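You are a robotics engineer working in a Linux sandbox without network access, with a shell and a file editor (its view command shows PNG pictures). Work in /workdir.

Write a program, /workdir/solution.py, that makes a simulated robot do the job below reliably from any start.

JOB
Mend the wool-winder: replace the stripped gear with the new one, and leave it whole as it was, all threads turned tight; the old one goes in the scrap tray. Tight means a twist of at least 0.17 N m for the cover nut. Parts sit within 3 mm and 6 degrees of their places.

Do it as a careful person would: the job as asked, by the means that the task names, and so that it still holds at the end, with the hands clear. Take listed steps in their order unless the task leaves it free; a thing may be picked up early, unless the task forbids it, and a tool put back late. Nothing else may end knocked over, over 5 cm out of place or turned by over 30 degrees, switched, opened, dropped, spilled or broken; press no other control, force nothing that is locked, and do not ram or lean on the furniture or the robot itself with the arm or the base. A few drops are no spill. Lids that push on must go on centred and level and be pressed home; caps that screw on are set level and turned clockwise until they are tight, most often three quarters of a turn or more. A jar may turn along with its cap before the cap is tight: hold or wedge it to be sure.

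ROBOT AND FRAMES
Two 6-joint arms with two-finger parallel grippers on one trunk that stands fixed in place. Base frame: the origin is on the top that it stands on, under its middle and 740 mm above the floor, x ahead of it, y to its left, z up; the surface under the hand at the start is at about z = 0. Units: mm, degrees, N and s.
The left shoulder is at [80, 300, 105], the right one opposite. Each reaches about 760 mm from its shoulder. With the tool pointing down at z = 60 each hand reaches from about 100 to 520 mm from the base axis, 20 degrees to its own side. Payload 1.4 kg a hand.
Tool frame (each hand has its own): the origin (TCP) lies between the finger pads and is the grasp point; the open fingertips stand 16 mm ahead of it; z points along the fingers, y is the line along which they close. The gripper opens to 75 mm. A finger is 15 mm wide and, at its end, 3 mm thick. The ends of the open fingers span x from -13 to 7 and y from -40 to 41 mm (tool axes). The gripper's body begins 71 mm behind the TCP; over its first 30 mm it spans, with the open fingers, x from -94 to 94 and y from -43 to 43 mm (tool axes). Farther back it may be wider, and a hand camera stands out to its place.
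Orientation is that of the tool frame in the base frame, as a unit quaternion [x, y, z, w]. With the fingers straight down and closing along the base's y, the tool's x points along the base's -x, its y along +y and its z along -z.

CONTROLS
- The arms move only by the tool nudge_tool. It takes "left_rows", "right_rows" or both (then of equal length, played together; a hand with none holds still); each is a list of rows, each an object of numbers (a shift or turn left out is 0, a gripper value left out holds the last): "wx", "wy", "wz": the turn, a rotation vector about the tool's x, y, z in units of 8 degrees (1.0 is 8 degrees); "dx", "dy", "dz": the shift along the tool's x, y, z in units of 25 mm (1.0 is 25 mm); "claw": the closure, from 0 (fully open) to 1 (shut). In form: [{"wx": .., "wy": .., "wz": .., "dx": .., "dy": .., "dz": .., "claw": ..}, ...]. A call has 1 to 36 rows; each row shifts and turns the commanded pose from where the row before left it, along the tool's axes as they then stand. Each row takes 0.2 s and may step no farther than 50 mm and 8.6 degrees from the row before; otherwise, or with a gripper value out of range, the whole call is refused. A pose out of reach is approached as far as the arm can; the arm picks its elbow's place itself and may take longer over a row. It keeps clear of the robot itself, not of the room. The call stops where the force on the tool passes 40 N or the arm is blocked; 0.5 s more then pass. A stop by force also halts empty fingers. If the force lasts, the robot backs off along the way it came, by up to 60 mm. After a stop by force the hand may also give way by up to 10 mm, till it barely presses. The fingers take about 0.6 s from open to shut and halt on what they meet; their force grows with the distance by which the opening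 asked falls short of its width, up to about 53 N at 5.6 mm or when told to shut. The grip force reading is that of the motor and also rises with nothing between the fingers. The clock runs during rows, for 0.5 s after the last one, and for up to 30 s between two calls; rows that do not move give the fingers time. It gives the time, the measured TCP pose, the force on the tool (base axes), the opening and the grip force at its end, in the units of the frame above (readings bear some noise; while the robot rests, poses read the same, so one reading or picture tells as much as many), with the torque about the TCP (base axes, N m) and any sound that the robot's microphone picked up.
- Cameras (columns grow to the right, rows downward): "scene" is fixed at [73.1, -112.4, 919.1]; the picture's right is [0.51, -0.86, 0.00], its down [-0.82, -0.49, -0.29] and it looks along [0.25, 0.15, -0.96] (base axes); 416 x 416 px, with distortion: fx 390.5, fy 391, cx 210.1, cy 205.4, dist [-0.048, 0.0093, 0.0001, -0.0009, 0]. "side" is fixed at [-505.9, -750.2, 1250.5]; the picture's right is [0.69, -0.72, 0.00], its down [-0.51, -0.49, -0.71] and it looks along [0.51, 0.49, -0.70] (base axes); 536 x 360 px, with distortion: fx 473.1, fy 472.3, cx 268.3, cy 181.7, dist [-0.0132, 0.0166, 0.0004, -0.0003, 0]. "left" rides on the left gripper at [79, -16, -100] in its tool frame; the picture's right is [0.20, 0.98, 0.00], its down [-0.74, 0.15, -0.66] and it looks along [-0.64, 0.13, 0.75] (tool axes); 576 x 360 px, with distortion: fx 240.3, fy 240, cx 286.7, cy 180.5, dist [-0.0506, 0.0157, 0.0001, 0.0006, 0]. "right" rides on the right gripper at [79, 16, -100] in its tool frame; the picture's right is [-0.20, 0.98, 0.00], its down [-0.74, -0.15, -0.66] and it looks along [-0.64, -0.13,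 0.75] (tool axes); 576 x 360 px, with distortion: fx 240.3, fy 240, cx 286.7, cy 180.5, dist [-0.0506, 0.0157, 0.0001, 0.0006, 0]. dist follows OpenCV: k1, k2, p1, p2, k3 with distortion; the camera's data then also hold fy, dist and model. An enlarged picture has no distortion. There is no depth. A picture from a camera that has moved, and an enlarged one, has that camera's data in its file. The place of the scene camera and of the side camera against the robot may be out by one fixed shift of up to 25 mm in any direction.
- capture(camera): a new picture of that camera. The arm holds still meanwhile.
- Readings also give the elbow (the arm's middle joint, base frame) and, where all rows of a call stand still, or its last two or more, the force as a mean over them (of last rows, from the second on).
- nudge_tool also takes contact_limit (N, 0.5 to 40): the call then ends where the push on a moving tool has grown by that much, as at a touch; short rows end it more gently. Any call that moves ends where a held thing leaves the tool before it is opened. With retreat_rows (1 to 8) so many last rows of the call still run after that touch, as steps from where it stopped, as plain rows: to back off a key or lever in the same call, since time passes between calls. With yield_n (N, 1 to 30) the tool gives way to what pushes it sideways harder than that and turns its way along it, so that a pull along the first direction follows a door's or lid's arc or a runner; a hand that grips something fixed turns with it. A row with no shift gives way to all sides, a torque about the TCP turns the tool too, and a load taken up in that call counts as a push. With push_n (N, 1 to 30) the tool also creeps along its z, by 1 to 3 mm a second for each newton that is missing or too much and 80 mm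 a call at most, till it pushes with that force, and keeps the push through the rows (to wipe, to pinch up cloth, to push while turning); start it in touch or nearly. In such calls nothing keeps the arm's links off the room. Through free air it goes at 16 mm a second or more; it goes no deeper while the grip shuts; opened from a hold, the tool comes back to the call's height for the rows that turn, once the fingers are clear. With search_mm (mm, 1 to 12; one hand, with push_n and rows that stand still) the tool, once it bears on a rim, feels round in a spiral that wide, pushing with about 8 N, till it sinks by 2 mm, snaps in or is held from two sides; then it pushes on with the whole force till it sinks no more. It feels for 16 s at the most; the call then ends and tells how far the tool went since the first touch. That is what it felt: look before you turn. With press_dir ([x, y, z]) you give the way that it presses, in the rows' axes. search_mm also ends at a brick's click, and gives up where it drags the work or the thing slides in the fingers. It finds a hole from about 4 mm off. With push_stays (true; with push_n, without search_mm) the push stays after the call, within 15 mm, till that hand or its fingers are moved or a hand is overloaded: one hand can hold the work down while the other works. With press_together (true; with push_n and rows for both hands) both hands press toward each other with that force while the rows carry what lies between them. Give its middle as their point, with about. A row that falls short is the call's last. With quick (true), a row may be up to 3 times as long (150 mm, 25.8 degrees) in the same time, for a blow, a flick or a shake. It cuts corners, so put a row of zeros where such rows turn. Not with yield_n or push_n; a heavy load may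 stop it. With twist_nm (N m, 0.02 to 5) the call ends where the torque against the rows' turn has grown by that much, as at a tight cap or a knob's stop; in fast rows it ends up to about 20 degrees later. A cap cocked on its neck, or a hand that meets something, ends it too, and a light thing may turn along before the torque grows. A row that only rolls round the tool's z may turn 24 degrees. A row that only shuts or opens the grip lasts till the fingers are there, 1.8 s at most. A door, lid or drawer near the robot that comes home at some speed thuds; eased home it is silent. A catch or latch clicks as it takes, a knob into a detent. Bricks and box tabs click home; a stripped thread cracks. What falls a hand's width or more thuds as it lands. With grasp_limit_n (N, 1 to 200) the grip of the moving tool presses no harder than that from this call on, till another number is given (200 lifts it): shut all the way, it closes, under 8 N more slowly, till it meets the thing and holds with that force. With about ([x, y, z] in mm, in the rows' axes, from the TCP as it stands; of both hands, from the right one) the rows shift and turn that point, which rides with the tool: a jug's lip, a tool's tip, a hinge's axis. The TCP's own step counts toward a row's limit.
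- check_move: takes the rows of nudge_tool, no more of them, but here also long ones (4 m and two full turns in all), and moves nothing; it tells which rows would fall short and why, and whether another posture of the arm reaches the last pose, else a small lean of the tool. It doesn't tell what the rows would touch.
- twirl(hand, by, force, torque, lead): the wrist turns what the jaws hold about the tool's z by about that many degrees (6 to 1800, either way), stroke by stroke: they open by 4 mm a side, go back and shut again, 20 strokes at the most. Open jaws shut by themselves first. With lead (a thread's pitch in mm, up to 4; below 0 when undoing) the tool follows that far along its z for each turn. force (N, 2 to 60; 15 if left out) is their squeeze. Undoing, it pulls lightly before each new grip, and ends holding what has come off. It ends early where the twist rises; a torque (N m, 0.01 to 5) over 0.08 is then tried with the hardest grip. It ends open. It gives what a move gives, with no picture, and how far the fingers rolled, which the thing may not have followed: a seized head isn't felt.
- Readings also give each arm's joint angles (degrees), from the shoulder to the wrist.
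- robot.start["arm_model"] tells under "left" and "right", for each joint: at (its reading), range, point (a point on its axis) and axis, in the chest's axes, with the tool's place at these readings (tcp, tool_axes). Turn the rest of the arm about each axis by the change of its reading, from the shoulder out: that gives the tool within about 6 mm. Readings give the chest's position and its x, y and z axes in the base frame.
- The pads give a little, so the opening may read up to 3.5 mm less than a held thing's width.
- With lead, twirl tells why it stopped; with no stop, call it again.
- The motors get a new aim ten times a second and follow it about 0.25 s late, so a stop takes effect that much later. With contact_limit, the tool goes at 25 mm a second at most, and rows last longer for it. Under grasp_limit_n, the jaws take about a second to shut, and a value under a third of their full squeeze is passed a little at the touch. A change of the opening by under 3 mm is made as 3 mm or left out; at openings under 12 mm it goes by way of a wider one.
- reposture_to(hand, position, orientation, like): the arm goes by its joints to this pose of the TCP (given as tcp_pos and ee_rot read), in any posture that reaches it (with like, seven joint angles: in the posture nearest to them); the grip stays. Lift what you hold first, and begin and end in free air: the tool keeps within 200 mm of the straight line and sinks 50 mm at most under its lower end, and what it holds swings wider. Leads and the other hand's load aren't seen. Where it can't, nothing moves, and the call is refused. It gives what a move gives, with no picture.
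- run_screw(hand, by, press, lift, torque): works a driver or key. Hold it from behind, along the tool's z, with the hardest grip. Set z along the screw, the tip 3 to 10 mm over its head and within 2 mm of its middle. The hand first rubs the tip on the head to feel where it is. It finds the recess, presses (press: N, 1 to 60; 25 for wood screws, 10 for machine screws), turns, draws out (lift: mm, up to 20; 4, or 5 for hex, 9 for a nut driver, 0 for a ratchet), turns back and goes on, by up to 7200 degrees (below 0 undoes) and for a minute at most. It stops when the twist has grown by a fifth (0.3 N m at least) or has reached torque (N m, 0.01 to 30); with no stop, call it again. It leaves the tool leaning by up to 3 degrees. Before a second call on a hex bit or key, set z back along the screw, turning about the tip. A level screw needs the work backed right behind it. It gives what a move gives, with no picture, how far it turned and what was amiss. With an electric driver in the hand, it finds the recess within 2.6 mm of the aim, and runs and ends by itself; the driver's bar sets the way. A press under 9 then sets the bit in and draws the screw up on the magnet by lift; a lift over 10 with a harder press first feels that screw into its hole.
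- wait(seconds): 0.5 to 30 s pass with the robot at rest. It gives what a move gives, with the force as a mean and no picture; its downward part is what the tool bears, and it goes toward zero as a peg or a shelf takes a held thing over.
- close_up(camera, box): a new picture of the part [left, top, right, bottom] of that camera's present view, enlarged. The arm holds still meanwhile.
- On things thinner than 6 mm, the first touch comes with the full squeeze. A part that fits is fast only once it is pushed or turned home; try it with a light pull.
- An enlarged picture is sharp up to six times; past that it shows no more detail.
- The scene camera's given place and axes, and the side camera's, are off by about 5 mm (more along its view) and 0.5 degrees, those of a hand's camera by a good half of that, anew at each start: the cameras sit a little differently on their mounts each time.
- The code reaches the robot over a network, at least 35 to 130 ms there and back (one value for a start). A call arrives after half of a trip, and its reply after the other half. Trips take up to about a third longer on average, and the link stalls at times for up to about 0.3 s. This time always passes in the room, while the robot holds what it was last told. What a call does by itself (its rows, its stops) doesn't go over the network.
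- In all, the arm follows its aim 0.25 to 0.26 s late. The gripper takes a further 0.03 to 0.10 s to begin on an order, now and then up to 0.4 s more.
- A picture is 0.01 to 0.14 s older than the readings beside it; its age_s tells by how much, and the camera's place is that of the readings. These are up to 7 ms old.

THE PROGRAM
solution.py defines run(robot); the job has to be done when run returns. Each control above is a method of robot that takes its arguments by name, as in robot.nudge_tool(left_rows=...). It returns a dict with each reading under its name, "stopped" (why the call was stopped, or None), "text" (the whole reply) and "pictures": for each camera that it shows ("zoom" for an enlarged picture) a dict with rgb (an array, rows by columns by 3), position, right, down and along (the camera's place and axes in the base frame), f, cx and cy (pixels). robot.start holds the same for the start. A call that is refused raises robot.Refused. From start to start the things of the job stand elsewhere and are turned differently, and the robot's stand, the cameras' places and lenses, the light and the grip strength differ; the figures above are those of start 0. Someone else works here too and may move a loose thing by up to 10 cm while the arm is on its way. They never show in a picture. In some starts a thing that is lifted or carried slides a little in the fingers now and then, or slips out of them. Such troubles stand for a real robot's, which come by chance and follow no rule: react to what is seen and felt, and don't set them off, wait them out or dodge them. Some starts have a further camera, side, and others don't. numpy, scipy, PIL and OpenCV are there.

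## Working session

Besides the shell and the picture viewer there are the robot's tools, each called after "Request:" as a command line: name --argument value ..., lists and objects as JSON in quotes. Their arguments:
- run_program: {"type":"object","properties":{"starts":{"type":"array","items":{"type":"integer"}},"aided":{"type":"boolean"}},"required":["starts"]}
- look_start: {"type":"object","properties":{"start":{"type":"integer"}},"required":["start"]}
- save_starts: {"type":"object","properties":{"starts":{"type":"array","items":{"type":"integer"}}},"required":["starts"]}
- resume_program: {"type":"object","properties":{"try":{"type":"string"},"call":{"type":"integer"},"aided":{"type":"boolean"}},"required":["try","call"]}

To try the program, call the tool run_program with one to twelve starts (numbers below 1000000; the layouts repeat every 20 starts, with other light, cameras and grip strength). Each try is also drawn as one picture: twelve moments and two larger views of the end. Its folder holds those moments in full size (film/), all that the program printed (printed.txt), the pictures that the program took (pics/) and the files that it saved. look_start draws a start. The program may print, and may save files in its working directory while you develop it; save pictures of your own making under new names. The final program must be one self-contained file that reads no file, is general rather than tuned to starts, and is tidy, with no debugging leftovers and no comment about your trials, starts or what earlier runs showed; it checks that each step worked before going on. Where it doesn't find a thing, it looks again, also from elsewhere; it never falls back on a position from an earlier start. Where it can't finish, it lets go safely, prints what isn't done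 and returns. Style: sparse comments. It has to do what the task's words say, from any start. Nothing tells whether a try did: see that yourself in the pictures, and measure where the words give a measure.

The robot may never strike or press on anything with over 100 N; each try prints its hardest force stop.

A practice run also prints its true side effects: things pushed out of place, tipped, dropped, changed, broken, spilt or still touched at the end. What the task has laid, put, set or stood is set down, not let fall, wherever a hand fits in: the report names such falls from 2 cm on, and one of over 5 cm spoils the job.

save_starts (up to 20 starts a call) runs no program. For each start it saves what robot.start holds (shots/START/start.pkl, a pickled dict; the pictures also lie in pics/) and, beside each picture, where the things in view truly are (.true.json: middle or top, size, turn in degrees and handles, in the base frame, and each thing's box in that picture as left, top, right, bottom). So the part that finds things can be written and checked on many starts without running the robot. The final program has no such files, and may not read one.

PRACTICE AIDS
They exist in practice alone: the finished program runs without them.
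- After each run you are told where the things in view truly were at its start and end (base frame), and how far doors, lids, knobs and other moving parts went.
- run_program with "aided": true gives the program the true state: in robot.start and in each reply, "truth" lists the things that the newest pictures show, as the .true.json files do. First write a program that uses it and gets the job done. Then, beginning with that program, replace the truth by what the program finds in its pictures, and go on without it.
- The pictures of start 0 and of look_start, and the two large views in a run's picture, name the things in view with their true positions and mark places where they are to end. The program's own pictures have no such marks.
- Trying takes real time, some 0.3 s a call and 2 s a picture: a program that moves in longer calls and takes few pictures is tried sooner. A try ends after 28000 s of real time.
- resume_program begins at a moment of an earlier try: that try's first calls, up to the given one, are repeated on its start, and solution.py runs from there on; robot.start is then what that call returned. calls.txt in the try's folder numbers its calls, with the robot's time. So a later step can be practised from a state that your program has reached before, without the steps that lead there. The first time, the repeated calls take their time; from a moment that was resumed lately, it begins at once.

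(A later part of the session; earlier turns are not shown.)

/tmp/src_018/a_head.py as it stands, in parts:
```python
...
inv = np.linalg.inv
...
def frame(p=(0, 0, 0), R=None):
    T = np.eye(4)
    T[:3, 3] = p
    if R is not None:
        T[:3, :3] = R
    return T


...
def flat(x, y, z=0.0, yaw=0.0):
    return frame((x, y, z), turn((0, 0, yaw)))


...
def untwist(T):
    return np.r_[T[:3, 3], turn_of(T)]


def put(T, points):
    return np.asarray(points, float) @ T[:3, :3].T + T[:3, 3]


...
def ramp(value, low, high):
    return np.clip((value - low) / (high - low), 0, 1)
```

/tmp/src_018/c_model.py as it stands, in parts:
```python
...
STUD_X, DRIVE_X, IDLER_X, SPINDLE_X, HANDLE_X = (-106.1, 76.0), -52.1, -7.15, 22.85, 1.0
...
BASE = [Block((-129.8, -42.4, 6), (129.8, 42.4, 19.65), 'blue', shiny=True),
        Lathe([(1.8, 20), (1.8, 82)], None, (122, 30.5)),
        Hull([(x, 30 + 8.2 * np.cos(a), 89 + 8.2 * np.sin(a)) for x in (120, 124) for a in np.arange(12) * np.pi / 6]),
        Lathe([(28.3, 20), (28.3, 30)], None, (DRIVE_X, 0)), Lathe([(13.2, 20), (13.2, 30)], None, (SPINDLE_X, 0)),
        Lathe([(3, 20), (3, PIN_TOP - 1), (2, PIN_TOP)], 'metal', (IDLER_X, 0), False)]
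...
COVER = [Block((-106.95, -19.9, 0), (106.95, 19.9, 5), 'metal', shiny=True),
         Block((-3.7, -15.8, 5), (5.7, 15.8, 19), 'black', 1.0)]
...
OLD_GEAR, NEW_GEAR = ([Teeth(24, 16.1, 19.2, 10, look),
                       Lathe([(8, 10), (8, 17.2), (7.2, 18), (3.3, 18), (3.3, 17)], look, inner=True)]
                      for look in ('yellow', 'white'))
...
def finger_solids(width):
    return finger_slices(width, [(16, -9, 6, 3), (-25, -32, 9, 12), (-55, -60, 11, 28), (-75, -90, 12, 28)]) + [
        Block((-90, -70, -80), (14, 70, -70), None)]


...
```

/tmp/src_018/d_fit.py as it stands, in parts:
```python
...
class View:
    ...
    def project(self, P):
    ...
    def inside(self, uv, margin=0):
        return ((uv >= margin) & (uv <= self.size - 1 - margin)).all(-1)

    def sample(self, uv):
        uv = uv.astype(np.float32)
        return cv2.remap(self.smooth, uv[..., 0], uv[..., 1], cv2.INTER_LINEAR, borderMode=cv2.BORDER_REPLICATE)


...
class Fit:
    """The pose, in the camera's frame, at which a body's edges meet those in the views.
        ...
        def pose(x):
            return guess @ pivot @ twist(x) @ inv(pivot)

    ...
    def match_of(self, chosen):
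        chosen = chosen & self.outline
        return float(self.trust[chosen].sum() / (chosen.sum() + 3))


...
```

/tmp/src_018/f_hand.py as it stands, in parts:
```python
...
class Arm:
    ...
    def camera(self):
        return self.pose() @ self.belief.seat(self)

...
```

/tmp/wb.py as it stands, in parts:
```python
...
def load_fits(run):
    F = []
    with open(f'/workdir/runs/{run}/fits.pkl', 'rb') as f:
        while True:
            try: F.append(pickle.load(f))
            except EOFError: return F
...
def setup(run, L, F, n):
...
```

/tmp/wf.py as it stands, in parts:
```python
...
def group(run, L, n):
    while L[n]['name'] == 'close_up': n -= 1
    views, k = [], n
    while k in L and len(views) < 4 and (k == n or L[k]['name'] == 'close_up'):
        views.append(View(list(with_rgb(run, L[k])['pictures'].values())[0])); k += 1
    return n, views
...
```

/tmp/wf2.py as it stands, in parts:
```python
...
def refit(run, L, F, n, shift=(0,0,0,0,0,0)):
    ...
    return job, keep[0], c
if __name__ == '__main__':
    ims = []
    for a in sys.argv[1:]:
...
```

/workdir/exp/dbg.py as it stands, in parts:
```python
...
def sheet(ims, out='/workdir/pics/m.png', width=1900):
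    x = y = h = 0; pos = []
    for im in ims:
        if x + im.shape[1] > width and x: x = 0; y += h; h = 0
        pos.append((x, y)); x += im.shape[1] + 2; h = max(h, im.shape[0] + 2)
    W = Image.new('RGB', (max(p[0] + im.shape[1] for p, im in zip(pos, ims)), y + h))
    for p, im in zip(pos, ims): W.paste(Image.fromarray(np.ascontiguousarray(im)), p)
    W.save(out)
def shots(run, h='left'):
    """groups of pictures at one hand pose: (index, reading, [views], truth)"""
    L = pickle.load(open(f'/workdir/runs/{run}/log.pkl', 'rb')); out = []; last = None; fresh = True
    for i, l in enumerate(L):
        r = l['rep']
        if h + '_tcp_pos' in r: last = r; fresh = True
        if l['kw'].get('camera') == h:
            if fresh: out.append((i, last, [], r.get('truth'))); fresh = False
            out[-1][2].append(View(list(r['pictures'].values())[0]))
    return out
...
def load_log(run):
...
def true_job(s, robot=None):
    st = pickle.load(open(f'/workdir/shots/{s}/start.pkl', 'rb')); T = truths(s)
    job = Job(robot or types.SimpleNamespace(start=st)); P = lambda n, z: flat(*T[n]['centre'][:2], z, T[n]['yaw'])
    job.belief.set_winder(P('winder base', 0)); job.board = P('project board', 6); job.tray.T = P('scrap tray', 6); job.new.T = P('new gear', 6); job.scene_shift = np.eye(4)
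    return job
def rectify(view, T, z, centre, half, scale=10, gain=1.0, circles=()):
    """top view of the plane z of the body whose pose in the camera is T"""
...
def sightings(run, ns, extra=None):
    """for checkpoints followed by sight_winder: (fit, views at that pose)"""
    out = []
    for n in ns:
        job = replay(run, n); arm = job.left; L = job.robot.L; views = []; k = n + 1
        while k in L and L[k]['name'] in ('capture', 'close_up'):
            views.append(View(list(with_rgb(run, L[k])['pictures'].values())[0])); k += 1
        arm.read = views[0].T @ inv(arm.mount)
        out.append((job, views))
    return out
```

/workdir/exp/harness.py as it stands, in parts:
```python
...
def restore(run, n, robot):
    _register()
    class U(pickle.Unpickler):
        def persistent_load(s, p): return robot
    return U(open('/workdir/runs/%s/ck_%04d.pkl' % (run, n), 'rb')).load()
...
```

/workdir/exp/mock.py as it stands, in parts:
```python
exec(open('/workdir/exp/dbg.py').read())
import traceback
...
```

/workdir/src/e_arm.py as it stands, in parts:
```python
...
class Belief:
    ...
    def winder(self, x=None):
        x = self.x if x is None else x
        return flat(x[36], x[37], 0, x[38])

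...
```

View /workdir/pics/m.png

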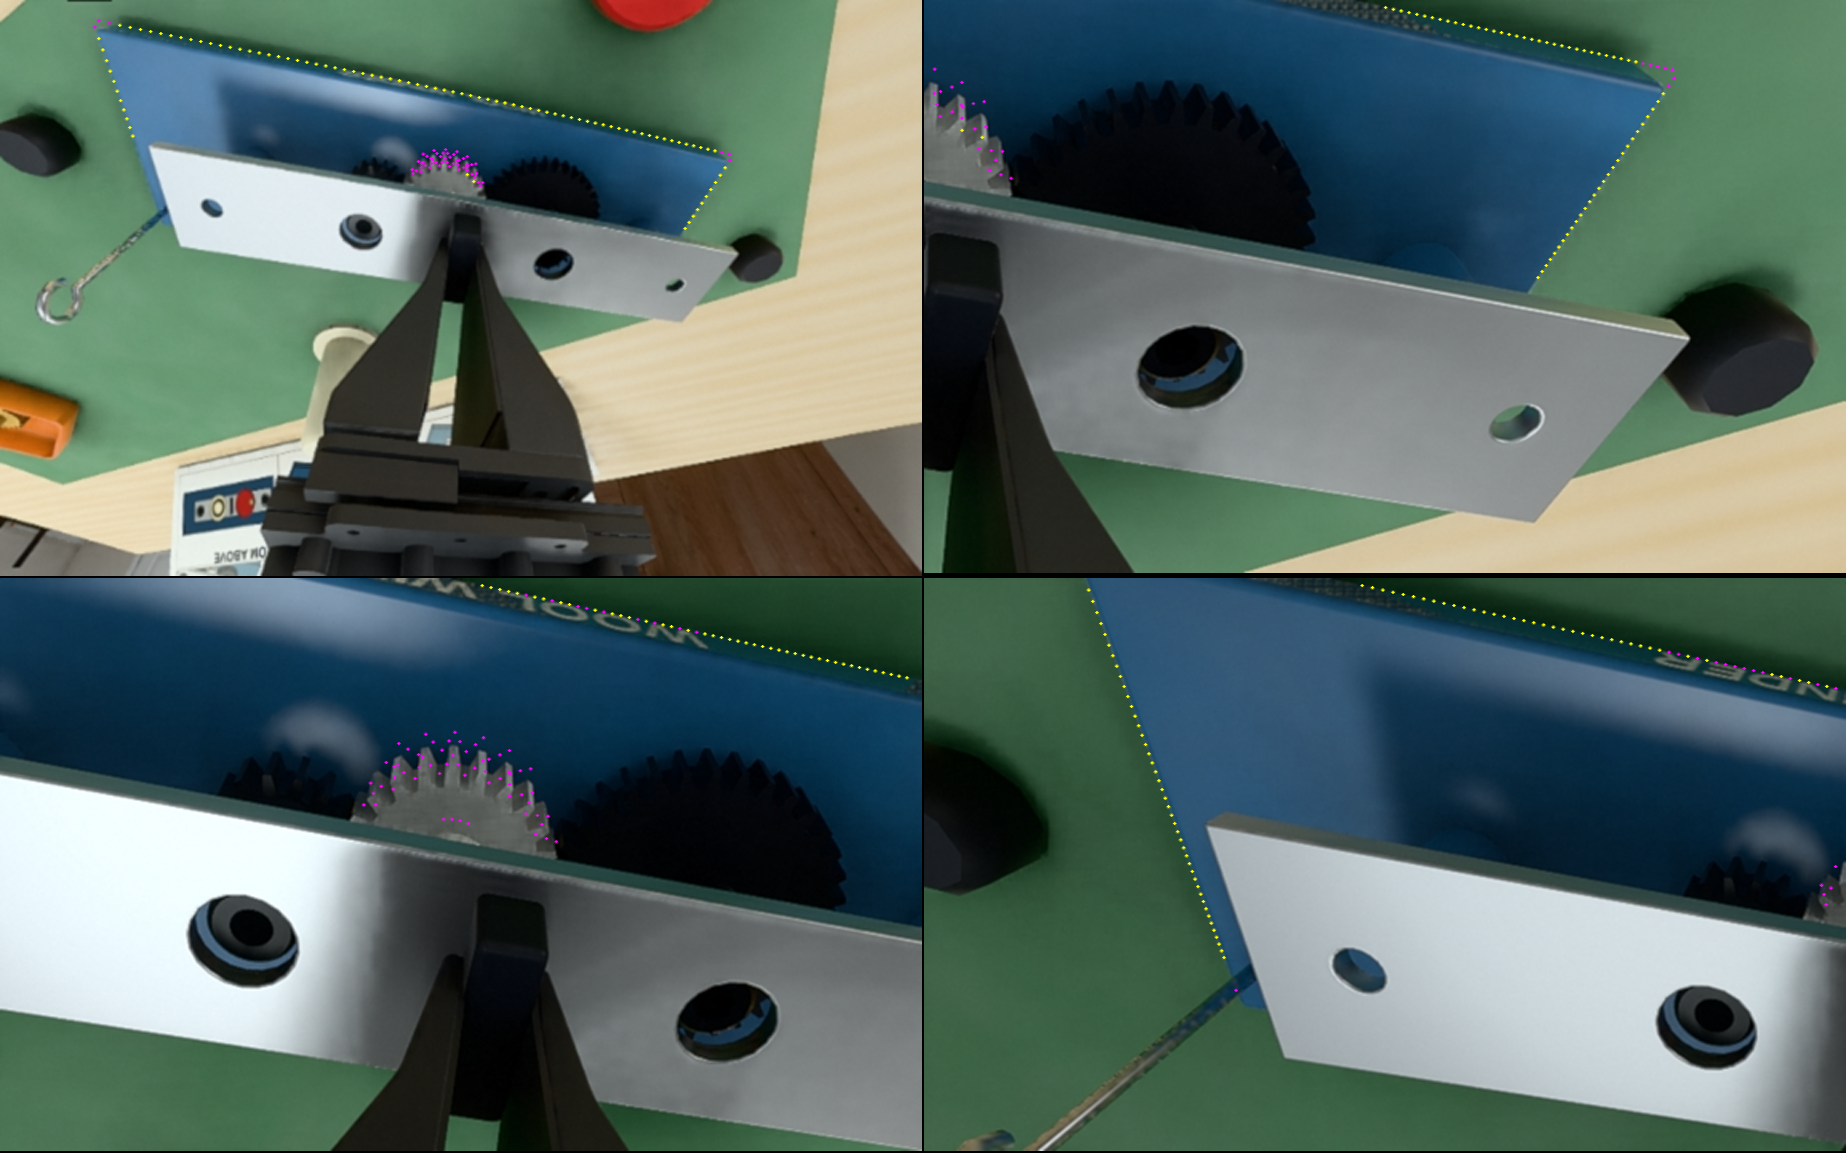

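```bash
cd /workdir; cat > /tmp/gp.py <<'EOF'
exec(open('/tmp/wf2.py').read().split("if __name__ == '__main__':\n    ims")[0])
import re
ims = []
for run in sys.argv[1:]:
    L = {l['n']: l for l in load_log(run)}; F = load_fits(run)
    ns = [f['n'] for f in F if f['name'] == 'new gear' and f['holder'] == 'winder']
    n = ns[-1] - 1
    while not (L[n]['name'] == 'capture' and L[n + 3]['name'] == 'close_up'): n -= 1
    job, f, c = refit(run, L, F, n)
    print(run, n, '%.2f' % f.real, f.count)
    row = []
    for x, half in ((DRIVE_X, 34), (SPINDLE_X, 20)):
        vs = [p.view for p in f.probes[1:]]
        v = max(vs, key=lambda v: -np.abs(v.project(put(f.T, (x, 0, 30))) - v.size / 2).max())
        ims.append(rectify(v, f.T, 30, (x, 0), half, 6 if x < 0 else 10, 2.0, (28.3, 25.1) if x < 0 else (13.2, 10.1)))
sheet(ims, width=1700)
EOF
python3 /tmp/gp.py 019_start111 019_start109 019_start100 018_start44 018_start47 018_start56
```

```text
019_start111 711 0.71 1011
019_start109 679 0.72 798
019_start100 650 0.73 893
018_start44 581 0.66 867
018_start47 546 0.69 867
018_start56 550 0.72 871
```

View /workdir/pics/m.png

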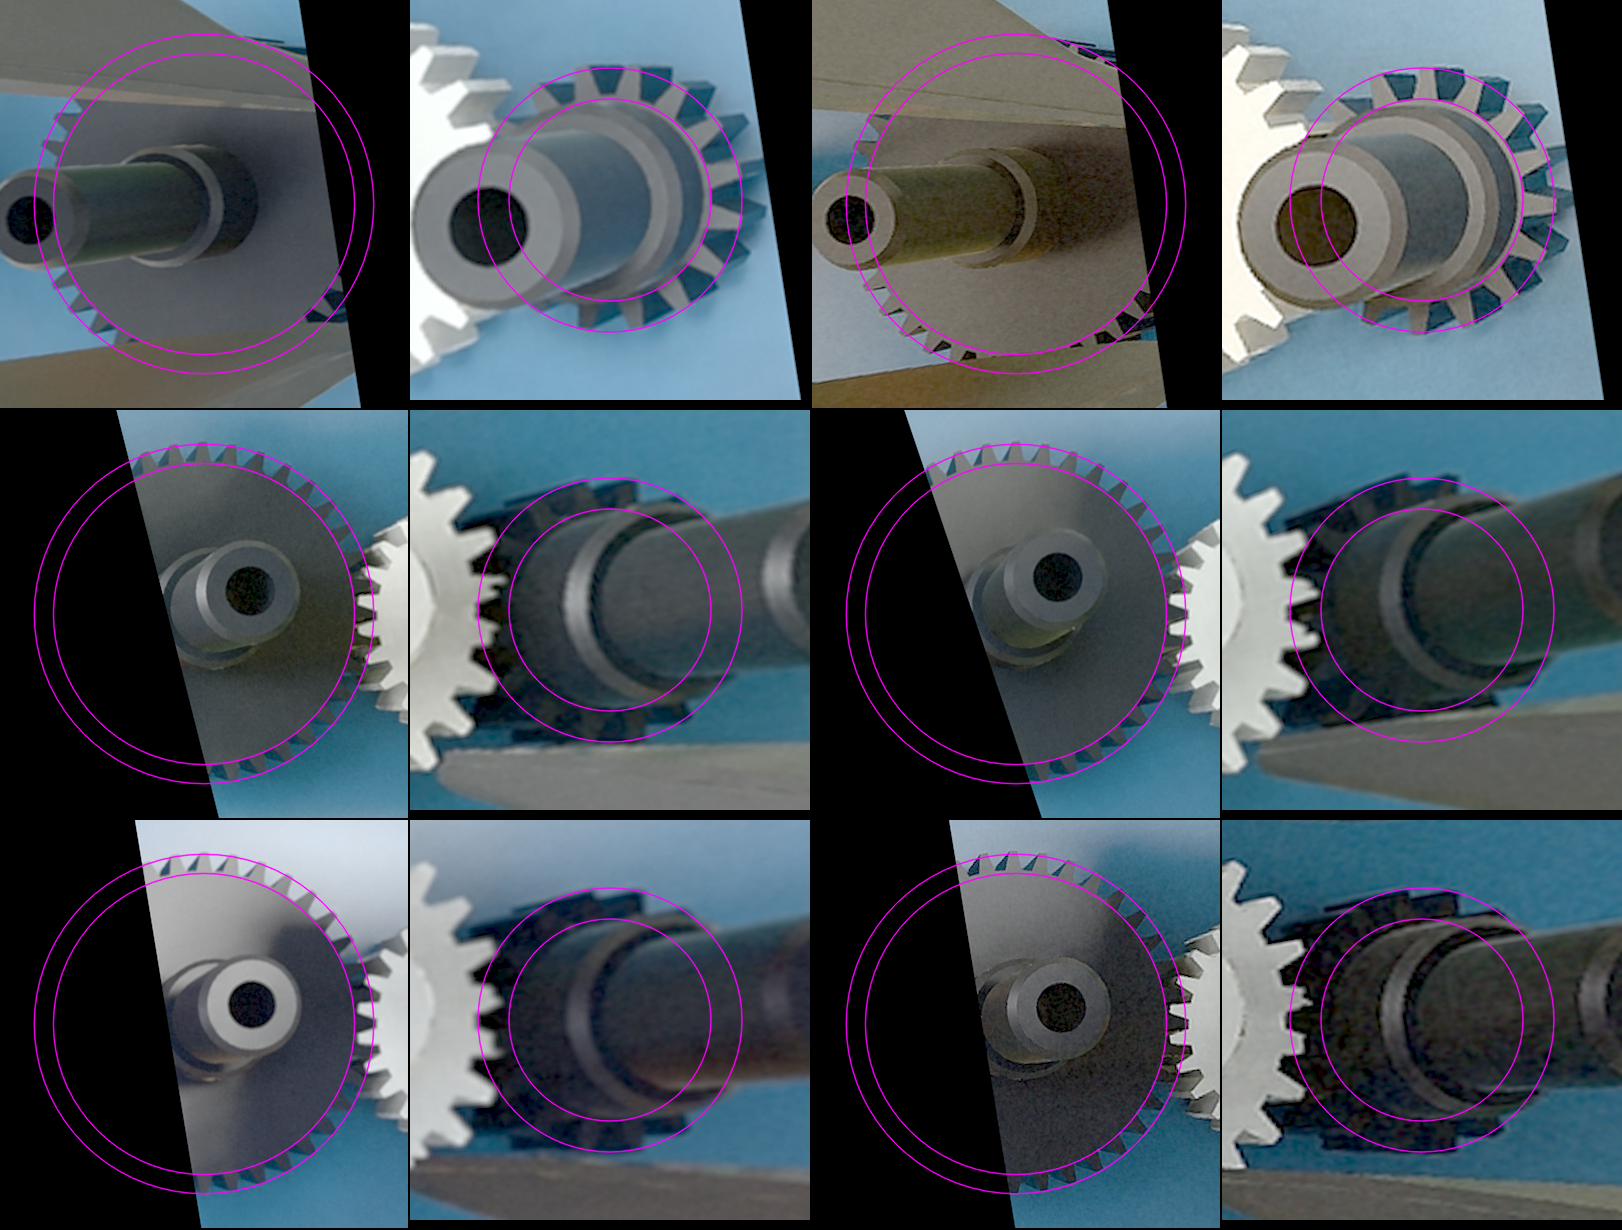

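```bash
cd /workdir; cat > /tmp/co.py <<'EOF'
exec(open('/tmp/wf2.py').read().split("if __name__ == '__main__':\n    ims")[0])
import re
def offers(run, name='cover'):
    out = []; lines = open(f'/workdir/runs/{run}/dev.txt').read().split('\n')
    for a, b in zip(lines, lines[1:]):
        m = re.match(r'\s+sight (\d+) %s \d' % name, a)
        if m and b.strip().startswith('offer'): out.append((int(m.group(1)), float(b.split()[1])))
    return out
def first_capture(L, n):
    while not (L[n]['name'] == 'capture' and all(L[n + k]['name'] == 'close_up' for k in (1, 2, 3))): n -= 1
    return n
def forget(L):
    for v in L.values():
        for p in v['rep'].get('pictures', {}).values(): p.pop('rgb', None)
if __name__ == '__main__':
  for run in sys.argv[1:]:
    off = offers(run)
    if not off: continue
    L = {l['n']: l for l in load_log(run)}; F = load_fits(run)
    n = first_capture(L, off[1][0] - 3)
    job, f, c = refit(run, L, F, n); v = f.probes[0].view
    s = np.sign(inv(f.T)[1, 3]); res = []
    for y, z in ((39.5, 19.65), (41.6, 19.65), (42.4, 13), (45, 6)):
        P = np.array([(x, s * y, z) for x in range(-120, 121, 4)], float); cs = []
        for p in f.probes[1:]:
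            uv = p.view.project(put(f.T, P)); ok = p.view.inside(uv, 2)
            if ok.any(): cs.append(p.view.sample(uv[ok][None])[0])
        cs = np.vstack(cs) + 8
        res.append('%3d %3d %3d b/g %.2f-%.2f' % (*np.median(cs, 0) - 8, *np.percentile(cs[:, 2] / cs[:, 1], [15, 85])))
    print(run[:3], run[9:], 'eye y %.0f z %.0f' % tuple(inv(f.T)[1:3, 3]), '%.2f' % f.real, ' | '.join(res), len(off), flush=True)
EOF
python3 /tmp/co.py $(cd runs; ls -d 018_start* 019_start* | grep -v png)
```

```text
018 25 eye y -77 z 178 0.76  89 127 151 b/g 1.08-1.27 |  43  96 124 b/g 1.25-1.29 |  37  76  58 b/g 0.77-0.83 |  60  93  59 b/g 0.63-0.70 3
018 44 eye y -78 z 178 0.76  90 127 163 b/g 1.07-1.31 |  34  81 106 b/g 1.26-1.33 |  37  79  55 b/g 0.73-0.79 |  74 108  72 b/g 0.64-0.70 5
018 46 eye y -77 z 181 0.80  75 115 139 b/g 1.12-1.30 |  36  80 108 b/g 1.29-1.32 |  43  73  67 b/g 0.85-0.94 |  54  84  56 b/g 0.68-0.74 5
018 47 eye y -80 z 183 0.71  61 104 145 b/g 1.10-1.42 |  22  67  97 b/g 1.36-1.42 |  31  61  56 b/g 0.87-1.04 |  45  77  47 b/g 0.63-0.74 2
018 48 eye y -82 z 184 0.77  87 137 174 b/g 1.13-1.35 |  39  90 124 b/g 1.33-1.37 |  44  71  55 b/g 0.77-0.85 |  61  96  63 b/g 0.64-0.73 4
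018 49 eye y -77 z 180 0.80  72 101 131 b/g 1.13-1.35 |  29  72  98 b/g 1.30-1.34 |  31  65  56 b/g 0.85-0.94 |  49  78  50 b/g 0.62-0.68 4
018 50 eye y -79 z 184 0.78  88 131 171 b/g 1.17-1.37 |  45 100 136 b/g 1.32-1.37 |  41  90  83 b/g 0.87-0.96 |  78 118  85 b/g 0.73-0.75 4
018 54 eye y -81 z 183 0.77  63  98 124 b/g 1.11-1.35 |  24  66  88 b/g 1.20-1.32 |  29  69  61 b/g 0.86-1.00 |  31  62  33 b/g 0.59-0.63 2
018 55 eye y -75 z 178 0.73  87 137 186 b/g 1.19-1.41 |  42  97 139 b/g 1.27-1.42 |  39  82  76 b/g 0.90-0.95 |  76 114  89 b/g 0.76-0.80 2
018 56 eye y -77 z 180 0.72  76 109 144 b/g 1.14-1.35 |  27  72 100 b/g 1.34-1.39 |  33  64  52 b/g 0.79-0.87 |  59  90  63 b/g 0.66-0.75 4
018 57 eye y -71 z 177 0.70  48  91 131 b/g 1.20-1.44 |  17  65  96 b/g 1.33-1.44 |  29  62  56 b/g 0.87-1.00 |  36  74  48 b/g 0.63-0.70 3
018 58 eye y -80 z 178 0.79  79 122 164 b/g 1.18-1.37 |  50 105 142 b/g 1.22-1.34 |  38  90  96 b/g 0.90-1.07 |  69 102  72 b/g 0.72-0.75 2
019 100 eye y -79 z 180 0.71  79 119 150 b/g 1.11-1.33 |  32  83 110 b/g 1.27-1.33 |  29  69  51 b/g 0.74-0.82 |  64 101  66 b/g 0.65-0.70 2
019 101 eye y -76 z 176 0.68  35  64  83 b/g 1.12-1.36 |  13  42  57 b/g 1.13-1.31 |  13  34  29 b/g 0.81-0.96 |  15  34  13 b/g 0.46-0.59 3
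019 104 eye y -76 z 181 0.75  84 112 134 b/g 1.07-1.29 |  34  74  94 b/g 1.24-1.30 |  37  74  56 b/g 0.75-0.82 |  71  99  68 b/g 0.66-0.70 4
019 105 eye y -79 z 178 0.74  79 119 150 b/g 1.08-1.30 |  25  70  94 b/g 1.27-1.34 |  34  66  54 b/g 0.80-0.88 |  55  89  54 b/g 0.61-0.69 4
019 106 eye y -77 z 185 0.78  81 122 152 b/g 1.15-1.34 |  38  90 122 b/g 1.33-1.36 |  47  82  76 b/g 0.87-0.96 |  54  86  59 b/g 0.71-0.74 4
019 107 eye y -80 z 182 0.78  74 114 143 b/g 1.16-1.34 |  31  75 104 b/g 1.29-1.36 |  37  59  55 b/g 0.81-0.94 |  39  70  42 b/g 0.61-0.70 5
019 109 eye y -77 z 182 0.73  86 110 127 b/g 1.03-1.30 |  26  66  85 b/g 1.23-1.29 |  17  47  36 b/g 0.72-0.84 |  55  82  45 b/g 0.48-0.66 6
019 110 eye y -72 z 179 0.79  73 111 149 b/g 1.15-1.35 |  32  78 107 b/g 1.34-1.36 |  43  81  64 b/g 0.80-0.88 |  61  94  66 b/g 0.70-0.74 5
019 111 eye y -83 z 183 0.63  22  69 101 b/g 1.38-1.44 |  32  63  72 b/g 0.94-1.30 |  13  44  28 b/g 0.61-1.01 |  49  85  59 b/g 0.64-0.73 23
```

```bash
cd /workdir; cat > /tmp/ce.py <<'EOF'
# collects cover-offer cases into a small pickle: views, guess, solids' poses, screens
exec(open('/tmp/co.py').read().split("if __name__ == '__main__':\n  for run")[0])
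out = []
for run in sys.argv[1:]:
    off = offers(run)
    if not off: continue
    L = {l['n']: l for l in load_log(run)}; F = load_fits(run)
    for k, (m, h) in enumerate(off[:8]):
        n = first_capture(L, m - 3); n, views = group(run, L, n); job = setup(run, L, F, n); arm = job.left
        cks = [c for c in sorted(int(f[-8:-4]) for f in glob.glob(f'/workdir/runs/{run}/ck_*.pkl')) if c < off[0][0]]
        old = restore(run, cks[-1], types.SimpleNamespace(n=n, t=0))
        job.belief.x, job.belief.play = old.belief.x, {}
        arm.read = views[0].T @ inv(arm.mount)
        cov = [g for g in F if g['name'] == 'cover' and g['n'] == m][0]
        job.cover.holder, job.cover.T = arm, inv(arm.pose()) @ arm.camera() @ cov['T']
        job.new.holder, job.new.T = 'winder', old.new.T
        out.append(dict(run=run, n=n, h=h, guess=inv(arm.camera()) @ job.belief.winder(), gear=old.new.T, cover=cov['T'], tool=inv(arm.camera()) @ arm.pose(), width=arm.width,
                        pics=[dict(list(L[n + j]['rep']['pictures'].values())[0], rgb=None, file=L[n + j]['file']) for j in range(4)]))
        forget(L)
    print(run, len(out), flush=True)
pickle.dump(out, open('/tmp/offers.pkl', 'wb'))
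EOF
python3 /tmp/ce.py $(cd runs; ls -d 018_start* 019_start* | grep -v png) | tail -1
cat > /tmp/cv.py <<'EOF'
exec(open('/workdir/exp/dbg.py').read())
from multiprocessing import Pool
C = pickle.load(open('/tmp/offers.pkl', 'rb'))
def views_of(c): return [View(dict(p, rgb=np.array(Image.open(p['file']).convert('RGB')))) for p in c['pics']]
def fit_case(c, views, dy=0, only=None):
    solids = [(s, np.eye(4)) for s in BASE] + [(s, c['gear']) for s in NEW_GEAR]
    screens = [(s, c['cover']) for s in COVER] + [(s, c['tool']) for s in finger_solids(round(c['width']))]
    centre = np.clip(put(inv(c['guess']), c['tool'][:3, 3]), (-110, -40, 40), (110, 40, 40))
    return Fit(views, solids, c['guess'] @ frame((0, dy, 0)), [3, 3, 3, 1, 1, 1], screens, centre, (5, 2, 1))
SEAT = flat(np.mean(STUD_X), 0, 56.4)
def one(c):
    v = views_of(c); s = np.sign(inv(c['guess'])[1, 3]); out = []
    for dy in (0, 2 * s, -2 * s):
        f = fit_case(c, v, dy); out.append(np.r_[untwist(inv(c['guess'] @ SEAT) @ f.T @ SEAT) * (1, s, 1, 1, 1, 1), f.match, f.match_of(f.solid >= len(BASE))])
    return np.array(out)
if __name__ == '__main__':
    if len(sys.argv) > 2: exec(open(sys.argv[2]).read())
    R = np.array(Pool(2).map(one, C)); pickle.dump(R, open('/tmp/cv_%s.pkl' % sys.argv[1], 'wb'))
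    for run in dict.fromkeys(c['run'] for c in C):
        k = [i for i, c in enumerate(C) if c['run'] == run]
        print(run[9:], 'y', ' '.join('%.1f/%.1f/%.1f' % tuple(R[i, :, 1]) for i in k), 'gear', ' '.join('%.2f' % R[i, 0, 7] for i in k), 'm %.2f' % R[k, 0, 6].mean())
    print('spread', np.percentile(np.ptp(R[:, :, 1], axis=1), [50, 90, 100]), 'rms', np.sqrt((R[:, 0, :6] ** 2).mean(0)), 'mean', R[:, 0].mean(0))
EOF
time OMP_NUM_THREADS=1 python3 /tmp/cv.py base
```

```text
019_start111 81
25 y 0.2/0.2/0.2 -0.1/-0.1/-0.1 0.2/0.2/0.2 gear 0.54 0.51 0.55 m 0.75
44 y 1.4/1.4/1.4 0.7/0.7/0.7 0.8/0.8/0.8 1.1/1.1/1.0 0.8/0.8/0.8 gear 0.60 0.54 0.47 0.50 0.51 m 0.75
46 y 0.6/0.6/0.6 -0.3/-0.3/-0.3 -0.6/-0.6/-0.6 0.4/0.4/0.4 0.5/0.5/0.6 gear 0.66 0.66 0.68 0.69 0.67 m 0.80
47 y 0.9/0.9/0.9 1.0/1.0/1.1 gear 0.41 0.35 m 0.71
48 y 0.9/0.8/0.8 0.9/0.9/0.9 0.1/0.1/0.1 0.0/0.0/0.0 gear 0.52 0.48 0.44 0.45 m 0.76
49 y 0.5/0.5/0.5 0.2/0.2/0.2 0.3/0.3/0.3 0.2/0.2/0.2 gear 0.68 0.62 0.66 0.64 m 0.81
50 y -0.0/-0.0/-0.0 -0.3/-0.3/-0.4 1.3/1.3/1.3 1.3/1.4/1.3 gear 0.68 0.67 0.65 0.70 m 0.78
54 y 0.2/0.2/0.2 0.1/0.1/0.1 gear 0.69 0.68 m 0.77
55 y 1.1/1.2/1.1 0.4/0.5/0.5 gear 0.55 0.54 m 0.72
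56 y 0.4/0.5/0.4 1.1/1.1/1.0 1.1/1.1/1.1 0.4/0.4/0.4 gear 0.39 0.32 0.36 0.39 m 0.72
57 y 0.2/0.1/0.2 -0.2/-0.1/-0.2 -0.1/-0.1/-0.1 gear 0.45 0.40 0.35 m 0.70
58 y 0.8/0.8/0.8 0.5/0.6/0.6 gear 0.76 0.77 m 0.79
100 y 0.7/0.7/0.7 0.4/0.4/0.4 gear 0.41 0.41 m 0.70
101 y 0.6/0.6/0.6 0.5/0.5/0.5 0.8/0.8/0.8 gear 0.39 0.34 0.38 m 0.70
104 y 1.2/1.1/1.2 1.1/1.1/1.1 1.4/1.4/1.4 1.0/1.0/1.0 gear 0.53 0.51 0.43 0.48 m 0.74
105 y 0.7/0.7/0.7 1.0/1.0/1.0 0.9/0.9/1.1 0.7/0.7/0.7 gear 0.60 0.48 0.52 0.50 m 0.76
106 y -0.1/-0.1/-0.1 0.7/0.7/0.7 0.8/0.8/0.8 0.8/0.8/0.8 gear 0.67 0.50 0.57 0.64 m 0.77
107 y 1.6/1.6/1.6 1.2/1.2/1.2 0.2/0.2/0.1 1.1/1.2/1.1 1.0/1.0/1.0 gear 0.57 0.58 0.61 0.56 0.53 m 0.77
109 y 0.3/0.3/0.3 0.6/0.6/0.6 -0.3/-0.3/-0.3 -0.3/-0.3/-0.3 0.5/0.5/0.5 0.1/0.1/0.1 gear 0.46 0.43 0.45 0.43 0.51 0.44 m 0.74
110 y 0.9/0.9/0.9 0.9/0.9/0.9 0.5/0.5/0.5 0.3/0.3/0.2 0.8/0.8/0.8 gear 0.67 0.59 0.64 0.64 0.62 m 0.79
111 y 0.8/0.9/0.7 0.5/0.5/0.5 0.6/1.1/0.5 1.4/3.1/0.6 1.0/3.4/0.8 0.8/1.1/0.8 2.7/3.3/0.7 2.9/3.8/1.3 gear 0.60 0.54 0.43 0.17 0.36 0.53 0.20 0.17 m 0.70
spread [0.02 0.08 2.64] rms [0.44 0.87 0.34 0.28 0.13 0.3 ] mean [ 0.04  0.64  0.17  0.08  0.03 -0.18  0.75  0.52]
real	0m46.498s
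user	1m26.991s
sys	0m0.475s
```

```bash
cd /workdir; awk '/lay_on cover/{f=1} f' runs/019_start109/dev.txt | sed 's/stopped in row.*heard/touch/; s/  */ /g' | cut -c1-170 | head -75; for r in runs/01[4589]_start*/; do awk -v r=$r '/=====/{f=0} /===== lay_on cover/{f=1} f&&/offer/{o=$0} f&&/lower/&&o{gsub(/ +/," ",o); s=$0; gsub(/ +/," ",s); print substr(r,6,13), substr(o,12,45), "|", substr(s,1,32); o=""}' $r/dev.txt; done
```

```text
===== lay_on cover n 698 t 1082 15:47:37
 spot cover 16 0.61 (360.3 170.8 6.0 yaw -98.5 tilt 0.0) was (367.2 170.7 6.5 yaw -91.9 tilt 0.3)
 sight 704 cover 0.84 689 [-0.68 -0.28 -0.47 -0.32 0.22 0.06] (366.9 171.4 6.1 yaw -91.8 tilt 0.6)
 sight 709 cover 0.82 740 [-1.63 0.36 0.48 -0.12 -0.25 0.57] (367.4 173.0 6.5 yaw -91.3 tilt 0.7)
 at grasp [-0.03 0.4 0.28 0.08 -0.02 -0.09] [ 0.1 -0.5 0.4]
 [717] touch=None
SETBACK the cover has slipped out 
 truth winder base [273.0, 196.0, 52.0] -91.0 0 [6.0, 97.0]
 truth gear cover [366.0, 173.0, 16.0] -91.0 0 [6.0, 25.0]
 truth cover nut [278.0, 378.0, 15.0] 44.0 0 [6.0, 24.0]
 truth cover nut [217.0, 32.0, 15.0] 63.0 0 [6.0, 24.0]
== checkpoint 718 setback t=1113
 winder left 0.78 1256 [ 0.01 -0.19 0.16 -0.1 0.02 -0.02] play [ 0.09 0.02 -0.1 ] (275.2 194.8 0.0 yaw -91.1 tilt 0.0)
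 candidates [('1.05', array([371.74, 174.92, 9. ])), ('1.04', array([351.79, 164.72, 51. ])), ('0.90', array([354.95, 157.97, 55. ])), ('0.87', array([348.99, 160.76, 51.
== checkpoint 736 sheets cover [371.74 174.92 9. ] t=1143
 shapes [('1.37', '(367.8 171.5 6.3 yaw -91.4 tilt 3.0)', '3'), ('1.30', '(367.6 172.2 7.5 yaw -92.3 tilt 6.2)', '6'), ('1.12', '(366.3 181.9 10.5 yaw -91.7 tilt 11.1)', 
 sight 739 cover 0.83 559 [-0.83 0.89 0.44 3.52 -0.09 -0.11] (368.7 172.3 6.7 yaw -91.5 tilt 0.5)
 truth gear cover [366.0, 173.0, 16.0] -91.0 0 [6.0, 25.0]
 truth cover nut [278.0, 378.0, 15.0] 44.0 0 [6.0, 24.0]
 truth cover nut [217.0, 32.0, 15.0] 63.0 0 [6.0, 24.0]
 fetch left pitch 0 (368.5 171.4 29.2 yaw -1.5 tilt 0.5) 9.5
 sight 745 cover 0.82 732 [ 0.49 -0.61 -0.43 -0.9 0.11 -0.09] (368.1 171.9 6.3 yaw -91.6 tilt 0.4)
 at grasp [ 0.92 0.23 -1.09 -0.13 -0.26 0.05] [2. 0.1 1.1]
 sight 756 cover 0.83 670 [ 0.1 -0.07 0.29 0.04 -0.09 -0.26] (368.6 172.2 24.1 yaw -91.7 tilt 0.4)
 sight 760 cover 0.83 671 [ 0.03 0.18 -0.3 0.07 0.02 -0.03] (368.9 170.1 24.5 yaw -91.9 tilt 0.2)
 [762] touch=None
 lower [-0.88 0.47 0.52] [0.07 0.32 0.42] [-0.5 -0.6 -0.4] True
 sight 767 cover 0.83 730 [ 0.71 -0.11 0.54 0.05 -0.1 -0.25] (367.6 170.5 7.1 yaw -91.6 tilt 0.3)
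 truth gear cover [366.0, 171.0, 16.0] -91.0 0 [6.0, 25.0]
 truth cover nut [278.0, 378.0, 15.0] 44.0 0 [6.0, 24.0]
 truth cover nut [217.0, 32.0, 15.0] 63.0 0 [6.0, 24.0]
===== lay_on cover n 768 t 1176 15:50:09
 spot cover 16 0.62 (363.3 169.0 6.0 yaw -95.0 tilt 0.0) was (367.6 170.5 7.1 yaw -91.6 tilt 0.3)
 sight 774 cover 0.84 684 [ 0.7 -0.03 -0.54 -0.36 0.12 0.05] (367.6 169.8 6.5 yaw -91.5 tilt 0.6)
 sight 779 cover 0.83 732 [-0.92 -0.05 -0.48 0.22 -0.14 0.1 ] (367.5 170.7 6.0 yaw -91.4 tilt 0.4)
 at grasp [-0.26 0.28 0.35 0.02 -0.28 -0.11] [3.1 0.1 3. ]
 sight 787 cover 0.82 667 [-0.05 0.34 0.56 0.2 0.05 -0.13] (367.6 171.3 20.5 yaw -91.4 tilt 0.2)
 winder left 0.72 334 [ 0.47 -0.28 -0.03 0.09 -0.03 -0.15] play [0.18 0.33 0.04] (275.1 194.7 0.0 yaw -91.1 tilt 0.0)
 sight 799 cover 0.79 669 [ 0.21 -0.04 -0.01 -0.02 0.13 0.16] (275.5 209.3 68.7 yaw -91.1 tilt 0.2)
 offer 68.4 [ 0.48 0.06 0.32 0.22 -0.04 0.06]
 winder left 0.74 361 [ 0.1 -0.53 -0.02 -0.08 0.03 -0.12] play [ 0.37 0.05 -0.02] (275.1 194.8 0.0 yaw -91.1 tilt 0.0)
 sight 811 cover 0.79 668 [-0.07 0.01 -0.01 0.06 -0.06 -0.01] (274.8 209.5 58.9 yaw -91.2 tilt 0.4)
 offer 58.9 [ 0.33 -0.61 -0. 0.36 -0.02 -0.07]
 winder left 0.75 373 [-0.47 0.2 0.15 0.06 -0.01 0.15] play [-0.16 -0.33 -0.09] (275.1 194.8 0.0 yaw -91.1 tilt 0.0)
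 sight 823 cover 0.79 667 [ 0.02 0.01 -0. -0.02 -0.01 0. ] (274.4 209.8 58.8 yaw -91.2 tilt 0.1)
 offer 58.9 [ 0.08 -0.99 -0.15 0. 0.06 -0.06]
 winder left 0.76 362 [-0.44 0.72 0.3 -0.17 0.09 -0.05] play [-0.52 -0.38 -0.22] (275.2 194.8 0.0 yaw -91.1 tilt 0.0)
 sight 834 cover 0.79 668 [ 0.16 0.24 0.1 0.08 -0.02 0. ] (275.4 209.9 58.0 yaw -91.4 tilt 0.2)
 offer 58.9 [-0.06 -0.05 -0.91 0.17 0.01 -0.3 ]
 [835] touch=None
 lower [-1.38 -0.8 13.23] [-0.45 0.49 -0.38] [-0.4 0.6 0. ] True
 [836] touch=None
 lower [-0.97 -0.89 13.12] [-0.45 0.61 -0.38] [1.2 0.7 0.4] True
 winder tries ['0.53', '0.43', '0.43'] 1334
 winder left 0.53 1334 [-1.25 -1.32 0.74 2.34 -0.14 0.85] play [ 0.03 -0.01 -0.53] (274.1 196.1 0.0 yaw -90.6 tilt 0.0)
 wide 0.48 0.73
 sight 845 cover 0.73 687 [ 0.28 1.83 -5.84 2.85 -3.7 -0.41] (274.8 209.7 46.7 yaw -91.4 tilt 4.7)
 seat 3.1 7.3 4.7
SETBACK the cover is not in its seat 
 truth winder base [273.0, 196.0, 52.0] -91.0 0 [6.0, 97.0]
 truth gear cover [272.0, 211.0, 56.0] -91.0 5 [38.0, 75.0]
 truth cover nut [278.0, 378.0, 15.0] 44.0 0 [6.0, 24.0]
 truth cover nut [217.0, 32.0, 15.0] 63.0 0 [6.0, 24.0]
== checkpoint 846 setback t=1222
 winder left 0.63 1279 [ 0.18 0.05 -1.27 1.1 -0.46 -0.39] play [0.01 0.01 0.7 ] (273.8 195.6 0.0 yaw -91.0 tilt 0.0)
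 winder tries ['0.57', '0.57', '0.57'] 1430
 winder left 0.57 1430 [ 0.37 1.36 -0.18 -0.21 0.09 0.24] play [-0.11 0.03 0.09] (275.3 195.2 0.0 yaw -90.8 tilt 0.0)
 sight 864 cover 0.82 691 [ 0.29 -0.59 5.82 2.11 -4.42 -0.62] (274.9 210.0 47.2 yaw -91.4 tilt 4.9)
===== lay_on cover n 864 t 1240 15:53:07
 seat 2.0 7.8 4.9
 winder left 0.76 1314 [ 0.23 0.46 -0.25 -0.07 -0.12 -0.02] play [-0.22 0.11 0.16] (275.6 195.2 0.0 yaw -90.8 tilt 0.0)
 at grasp [-0.94 -0.23 0.51 -0.08 -0.15 -0.01] [ 1.5 0.4 -0.1]
 sight 881 cover 0.79 674 [ 0.21 -0.55 0.23 0.16 0.04 -0. ] (273.8 210.0 69.5 yaw -91.6 tilt 4.9)
 sight 885 cover 0.83 673 [-0.19 -0.33 -0.51 -0.03 -0.11 -0.3 ] (368.4 169.7 24.4 yaw -91.6 tilt 0.3)
 [887] touch=None
014_start20/  [ 1.03 0.15 0.82 -0.06 -0.03 -0.23] |  lower [-0.28 0.33 0.66] [ 0.12 
014_start21/  [ 0.17 0.23 -0.55 0.07 0.17 -0.09] |  lower [ 0.24 0.64 -0.22] [ 0.03
014_start24/  [ 0.19 0.42 -0.46 0.06 0.11 -0.02] |  lower [-1.16 -0.69 -0.4 ] [ 0.0
014_start26/  [ 0.05 -0.19 0.13 -0.21 0.02 0.11] |  lower [-0.8 -0.43 0.1 ] [-0.12 
014_start28/  [ 0.36 0.28 -0.45 -0.25 0.14 -0.08] |  lower [-0.43 -0.29 0.38] [-0.36
014_start29/  [-0.27 -0.51 -0.24 0.24 -0.23 -0.04] |  lower [0.54 0.66 0.02] [ 0.03 0
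014_start34/  [ 0.25 0.05 -0. 0.08 -0.1 0.25] |  lower [-1.06 -0.73 0.07] [ 0.01
015_start21/  [-0.1 0.38 0.18 0.11 0.16 0.02] |  lower [ 0.06 1.11 -0.17] [-0.03
015_start22/  [ 0.05 -0.02 0.28 -0.07 -0.21 -0.16] |  lower [-0.27 -0.59 -0.41] [0.05
015_start23/  [ 0.02 0.2 -0.52 -0.01 0.09 -0.14] |  lower [ 0.11 0.15 -0.35] [ 0.15
015_start25/  [ 0.34 -0.27 0.73 0.22 -0.07 0.08] |  lower [ 0.18 -0.36 0.53] [-0.05
015_start31/  [ 0.1 -0.09 -0.17 -0.12 -0.08 -0.03] |  lower [-0.7 -0.59 0.46] [-0.09 
015_start32/  [ 0.91 -0.18 0.87 0.03 -0.08 -0.11] |  lower [-0.7 0.25 0.16] [-0.11 -
015_start33/  [ 0.35 -0.87 -0.17 -0.05 -0.5 -0.3 ] |  lower [ 0.3 -0.03 -0.1 ] [ 0.14
015_start39/  [-0.08 -0.42 0.68 -0.01 -0.11 0.26] |  lower [-0.29 -0.28 1.11] [-0.01
018_start25/  [ 0.08 -0.3 0.1 0.03 -0.02 0.02] |  lower [-0.8 0.5 0.34] [-0.04 -0
018_start44/  [-0.4 -0.26 -0.53 0.03 -0.08 -0.2 ] |  lower [0.08 1.02 0.29] [-0.25 -
018_start46/  [ 0.22 0.08 -0.4 -0.09 -0.03 -0.02] |  lower [ 0.12 -0.26 0.08] [ 0.23
018_start47/  [ 0.09 -0.37 -0.2 0.11 -0.02 0.03] |  lower [-0.44 -0.08 -0.04] [ 0.1
018_start48/  [ 0.51 -0.35 0.22 -0.27 -0.34 -0.07] |  lower [-1.13 -0.25 -0.56] [-0.3
018_start49/  [-0.33 0.08 0.8 -0.12 -0.34 0.04] |  lower [-0.7 -0.52 -0.6 ] [ 0.07
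018_start50/  [ 0.3 -0.46 0.47 0.09 -0.09 -0.08] |  lower [ 0.51 0.86 -0.25] [ 0.02
018_start54/  [-0.23 0.52 0.21 0.14 0.02 -0.01] |  lower [-0.47 -0.12 -0.04] [ 0.0
018_start55/  [-0.14 -0.11 -0.79 0.06 -0.3 0.08] |  lower [-0.95 0.75 0.2 ] [-0.2 -
018_start56/  [ 0.06 -0.19 0.36 0.1 -0.08 0.01] |  lower [-0.53 -0.01 0.25] [-0.07
018_start57/  [-0.2 -0.18 -0.84 -0.04 -0.21 -0.12] |  lower [0.47 0.66 0.92] [-0.01 0
018_start58/  [ 0.07 -0.5 0.16 0.08 0.22 0.04] |  lower [ 0.31 -0.06 0.19] [ 0.1 
019_start100/  [ 0.28 0.14 -0.5 0.25 -0.01 0.12] |  lower [-1.16 0.26 0.14] [-0.04 
019_start101/  [-0.42 -0.1 -0.42 -0.14 -0.19 -0.07] |  lower [-0.12 -1.33 -0.26] [ 0.2
019_start104/  [-0.28 0.45 -0.28 0. 0.15 -0.09] |  lower [-0.82 0.47 0.18] [-0.18 
019_start105/  [ 0.03 0.19 -0.08 0.09 0.03 0.09] |  lower [0.77 1.08 0.04] [ 0.1 -0
019_start106/  [-0.07 -0.06 0.76 0.05 0.33 0.09] |  lower [-0.52 0.27 -0.3 ] [-0.12
019_start107/  [-0.29 -0.04 -0.26 0.03 -0.04 -0.01] |  lower [-1.3 0.38 17.09] [ 0.1 -
019_start107/  [-0.54 0.23 -0.34 -0.07 0.08 0.07] |  lower [-0.09 -0.39 -0.21] [0.08
019_start109/  [-0.06 -0.05 -0.91 0.17 0.01 -0.3 ] |  lower [-1.38 -0.8 13.23] [-0.45
019_start109/  [-0.09 -0.43 0.15 0.34 -0.08 0.09] |  lower [-1.28 0.3 14.2 ] [ 0.07 
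019_start110/  [ 0.5 -0.85 0.19 -0.18 0.1 0.02] |  lower [0.47 0.74 0.32] [-0.14 0
019_start111/  [ 0.87 -0.04 0.14 0.28 0.09 0.03] |  lower [-1.19 0.03 16.35] [-0.01
019_start111/  [ 0.55 0.08 1.68 -0.02 0.03 -0.33] |  lower [ 0.03 -0.3 16.83] [ 0.17
019_start111/  [-0.31 0.16 0.12 0.07 0.08 0.2 ] |  lower [ 0.34 1.36 16.19] [-0.08
019_start111/  [ 0.2 -0.43 -0.25 -0.05 0.05 0.23] |  lower [-0.61 0.53 16.59] [ 0.09
019_start111/  [ 0.37 -0.26 -0.13 -0.04 0.13 -0.19] |  lower [ 0.16 -0.31 16.82] [ 0.0
019_start111/  [-0.22 -0.3 0.09 -0.03 -0.24 -0.15] |  lower [ 0.06 0.35 16.73] [-0.1 
019_start111/  [-0.11 0.37 -0.76 0.09 0.13 -0.01] |  lower [ 0.07 -0.51 -0.29] [ 0.0
```

```bash
cd /workdir; cat > /tmp/v1.py <<'EOF'
_l = likeness
def likeness(look, rgb):
    r, g, b = (rgb[..., i] + 8.0 for i in range(3))
    if look == 'blue': return ramp(b / g, 1.0, 1.2) * ramp(b / r, 1.15, 1.45)
    return _l(look, rgb)
EOF
sed 's/1.0, 1.2/0.98, 1.13/' /tmp/v1.py > /tmp/v2.py
for v in v1 v2; do OMP_NUM_THREADS=1 python3 /tmp/cv.py $v /tmp/$v.py | tail -5; done
```

```text
107 y 1.3/1.3/1.3 0.9/0.9/0.9 -0.1/-0.1/-0.1 0.8/0.8/0.8 0.6/0.6/0.6 gear 0.58 0.60 0.62 0.59 0.55 m 0.77
109 y 0.3/0.3/0.2 0.4/0.5/0.5 -0.2/-0.2/-0.3 -0.4/-0.4/-0.4 0.5/0.5/0.5 0.3/0.3/0.3 gear 0.46 0.44 0.45 0.44 0.51 0.44 m 0.74
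110 y 0.9/0.9/0.9 0.8/0.8/0.8 0.3/0.4/0.3 0.1/0.1/0.1 0.7/0.7/0.7 gear 0.67 0.60 0.64 0.65 0.63 m 0.78
111 y 0.6/0.7/0.7 0.5/0.5/0.5 0.5/0.5/0.5 0.6/0.6/0.6 0.8/0.8/0.8 0.3/0.3/0.3 0.8/0.8/0.8 1.2/1.3/1.2 gear 0.61 0.59 0.60 0.59 0.59 0.62 0.59 0.56 m 0.76
spread [0.02 0.04 0.09] rms [0.44 0.63 0.36 0.24 0.14 0.19] mean [ 0.03  0.45  0.08  0.07  0.02 -0.11  0.76  0.55]
107 y 1.6/1.6/1.6 1.1/1.1/1.1 0.1/0.1/0.1 1.0/1.0/1.0 0.9/0.9/0.7 gear 0.59 0.60 0.62 0.59 0.56 m 0.77
109 y 0.2/0.3/0.2 0.6/0.6/0.6 -0.3/-0.2/-0.3 -0.4/-0.4/-0.4 0.5/0.5/0.5 0.1/0.3/0.1 gear 0.46 0.42 0.45 0.45 0.51 0.45 m 0.74
110 y 0.9/0.9/0.9 0.9/0.9/0.9 0.4/0.4/0.4 0.2/0.2/0.2 0.8/0.8/0.8 gear 0.67 0.59 0.64 0.65 0.62 m 0.79
111 y 0.7/0.7/0.7 0.5/0.5/0.5 0.6/0.5/0.5 0.6/0.5/0.6 0.7/0.7/0.8 0.3/0.8/0.3 0.7/0.7/0.8 1.4/1.4/1.3 gear 0.60 0.58 0.58 0.59 0.58 0.63 0.57 0.54 m 0.74
spread [0.02 0.07 0.44] rms [0.44 0.71 0.34 0.21 0.13 0.21] mean [ 0.05  0.53  0.17  0.09  0.04 -0.14  0.76  0.55]
```

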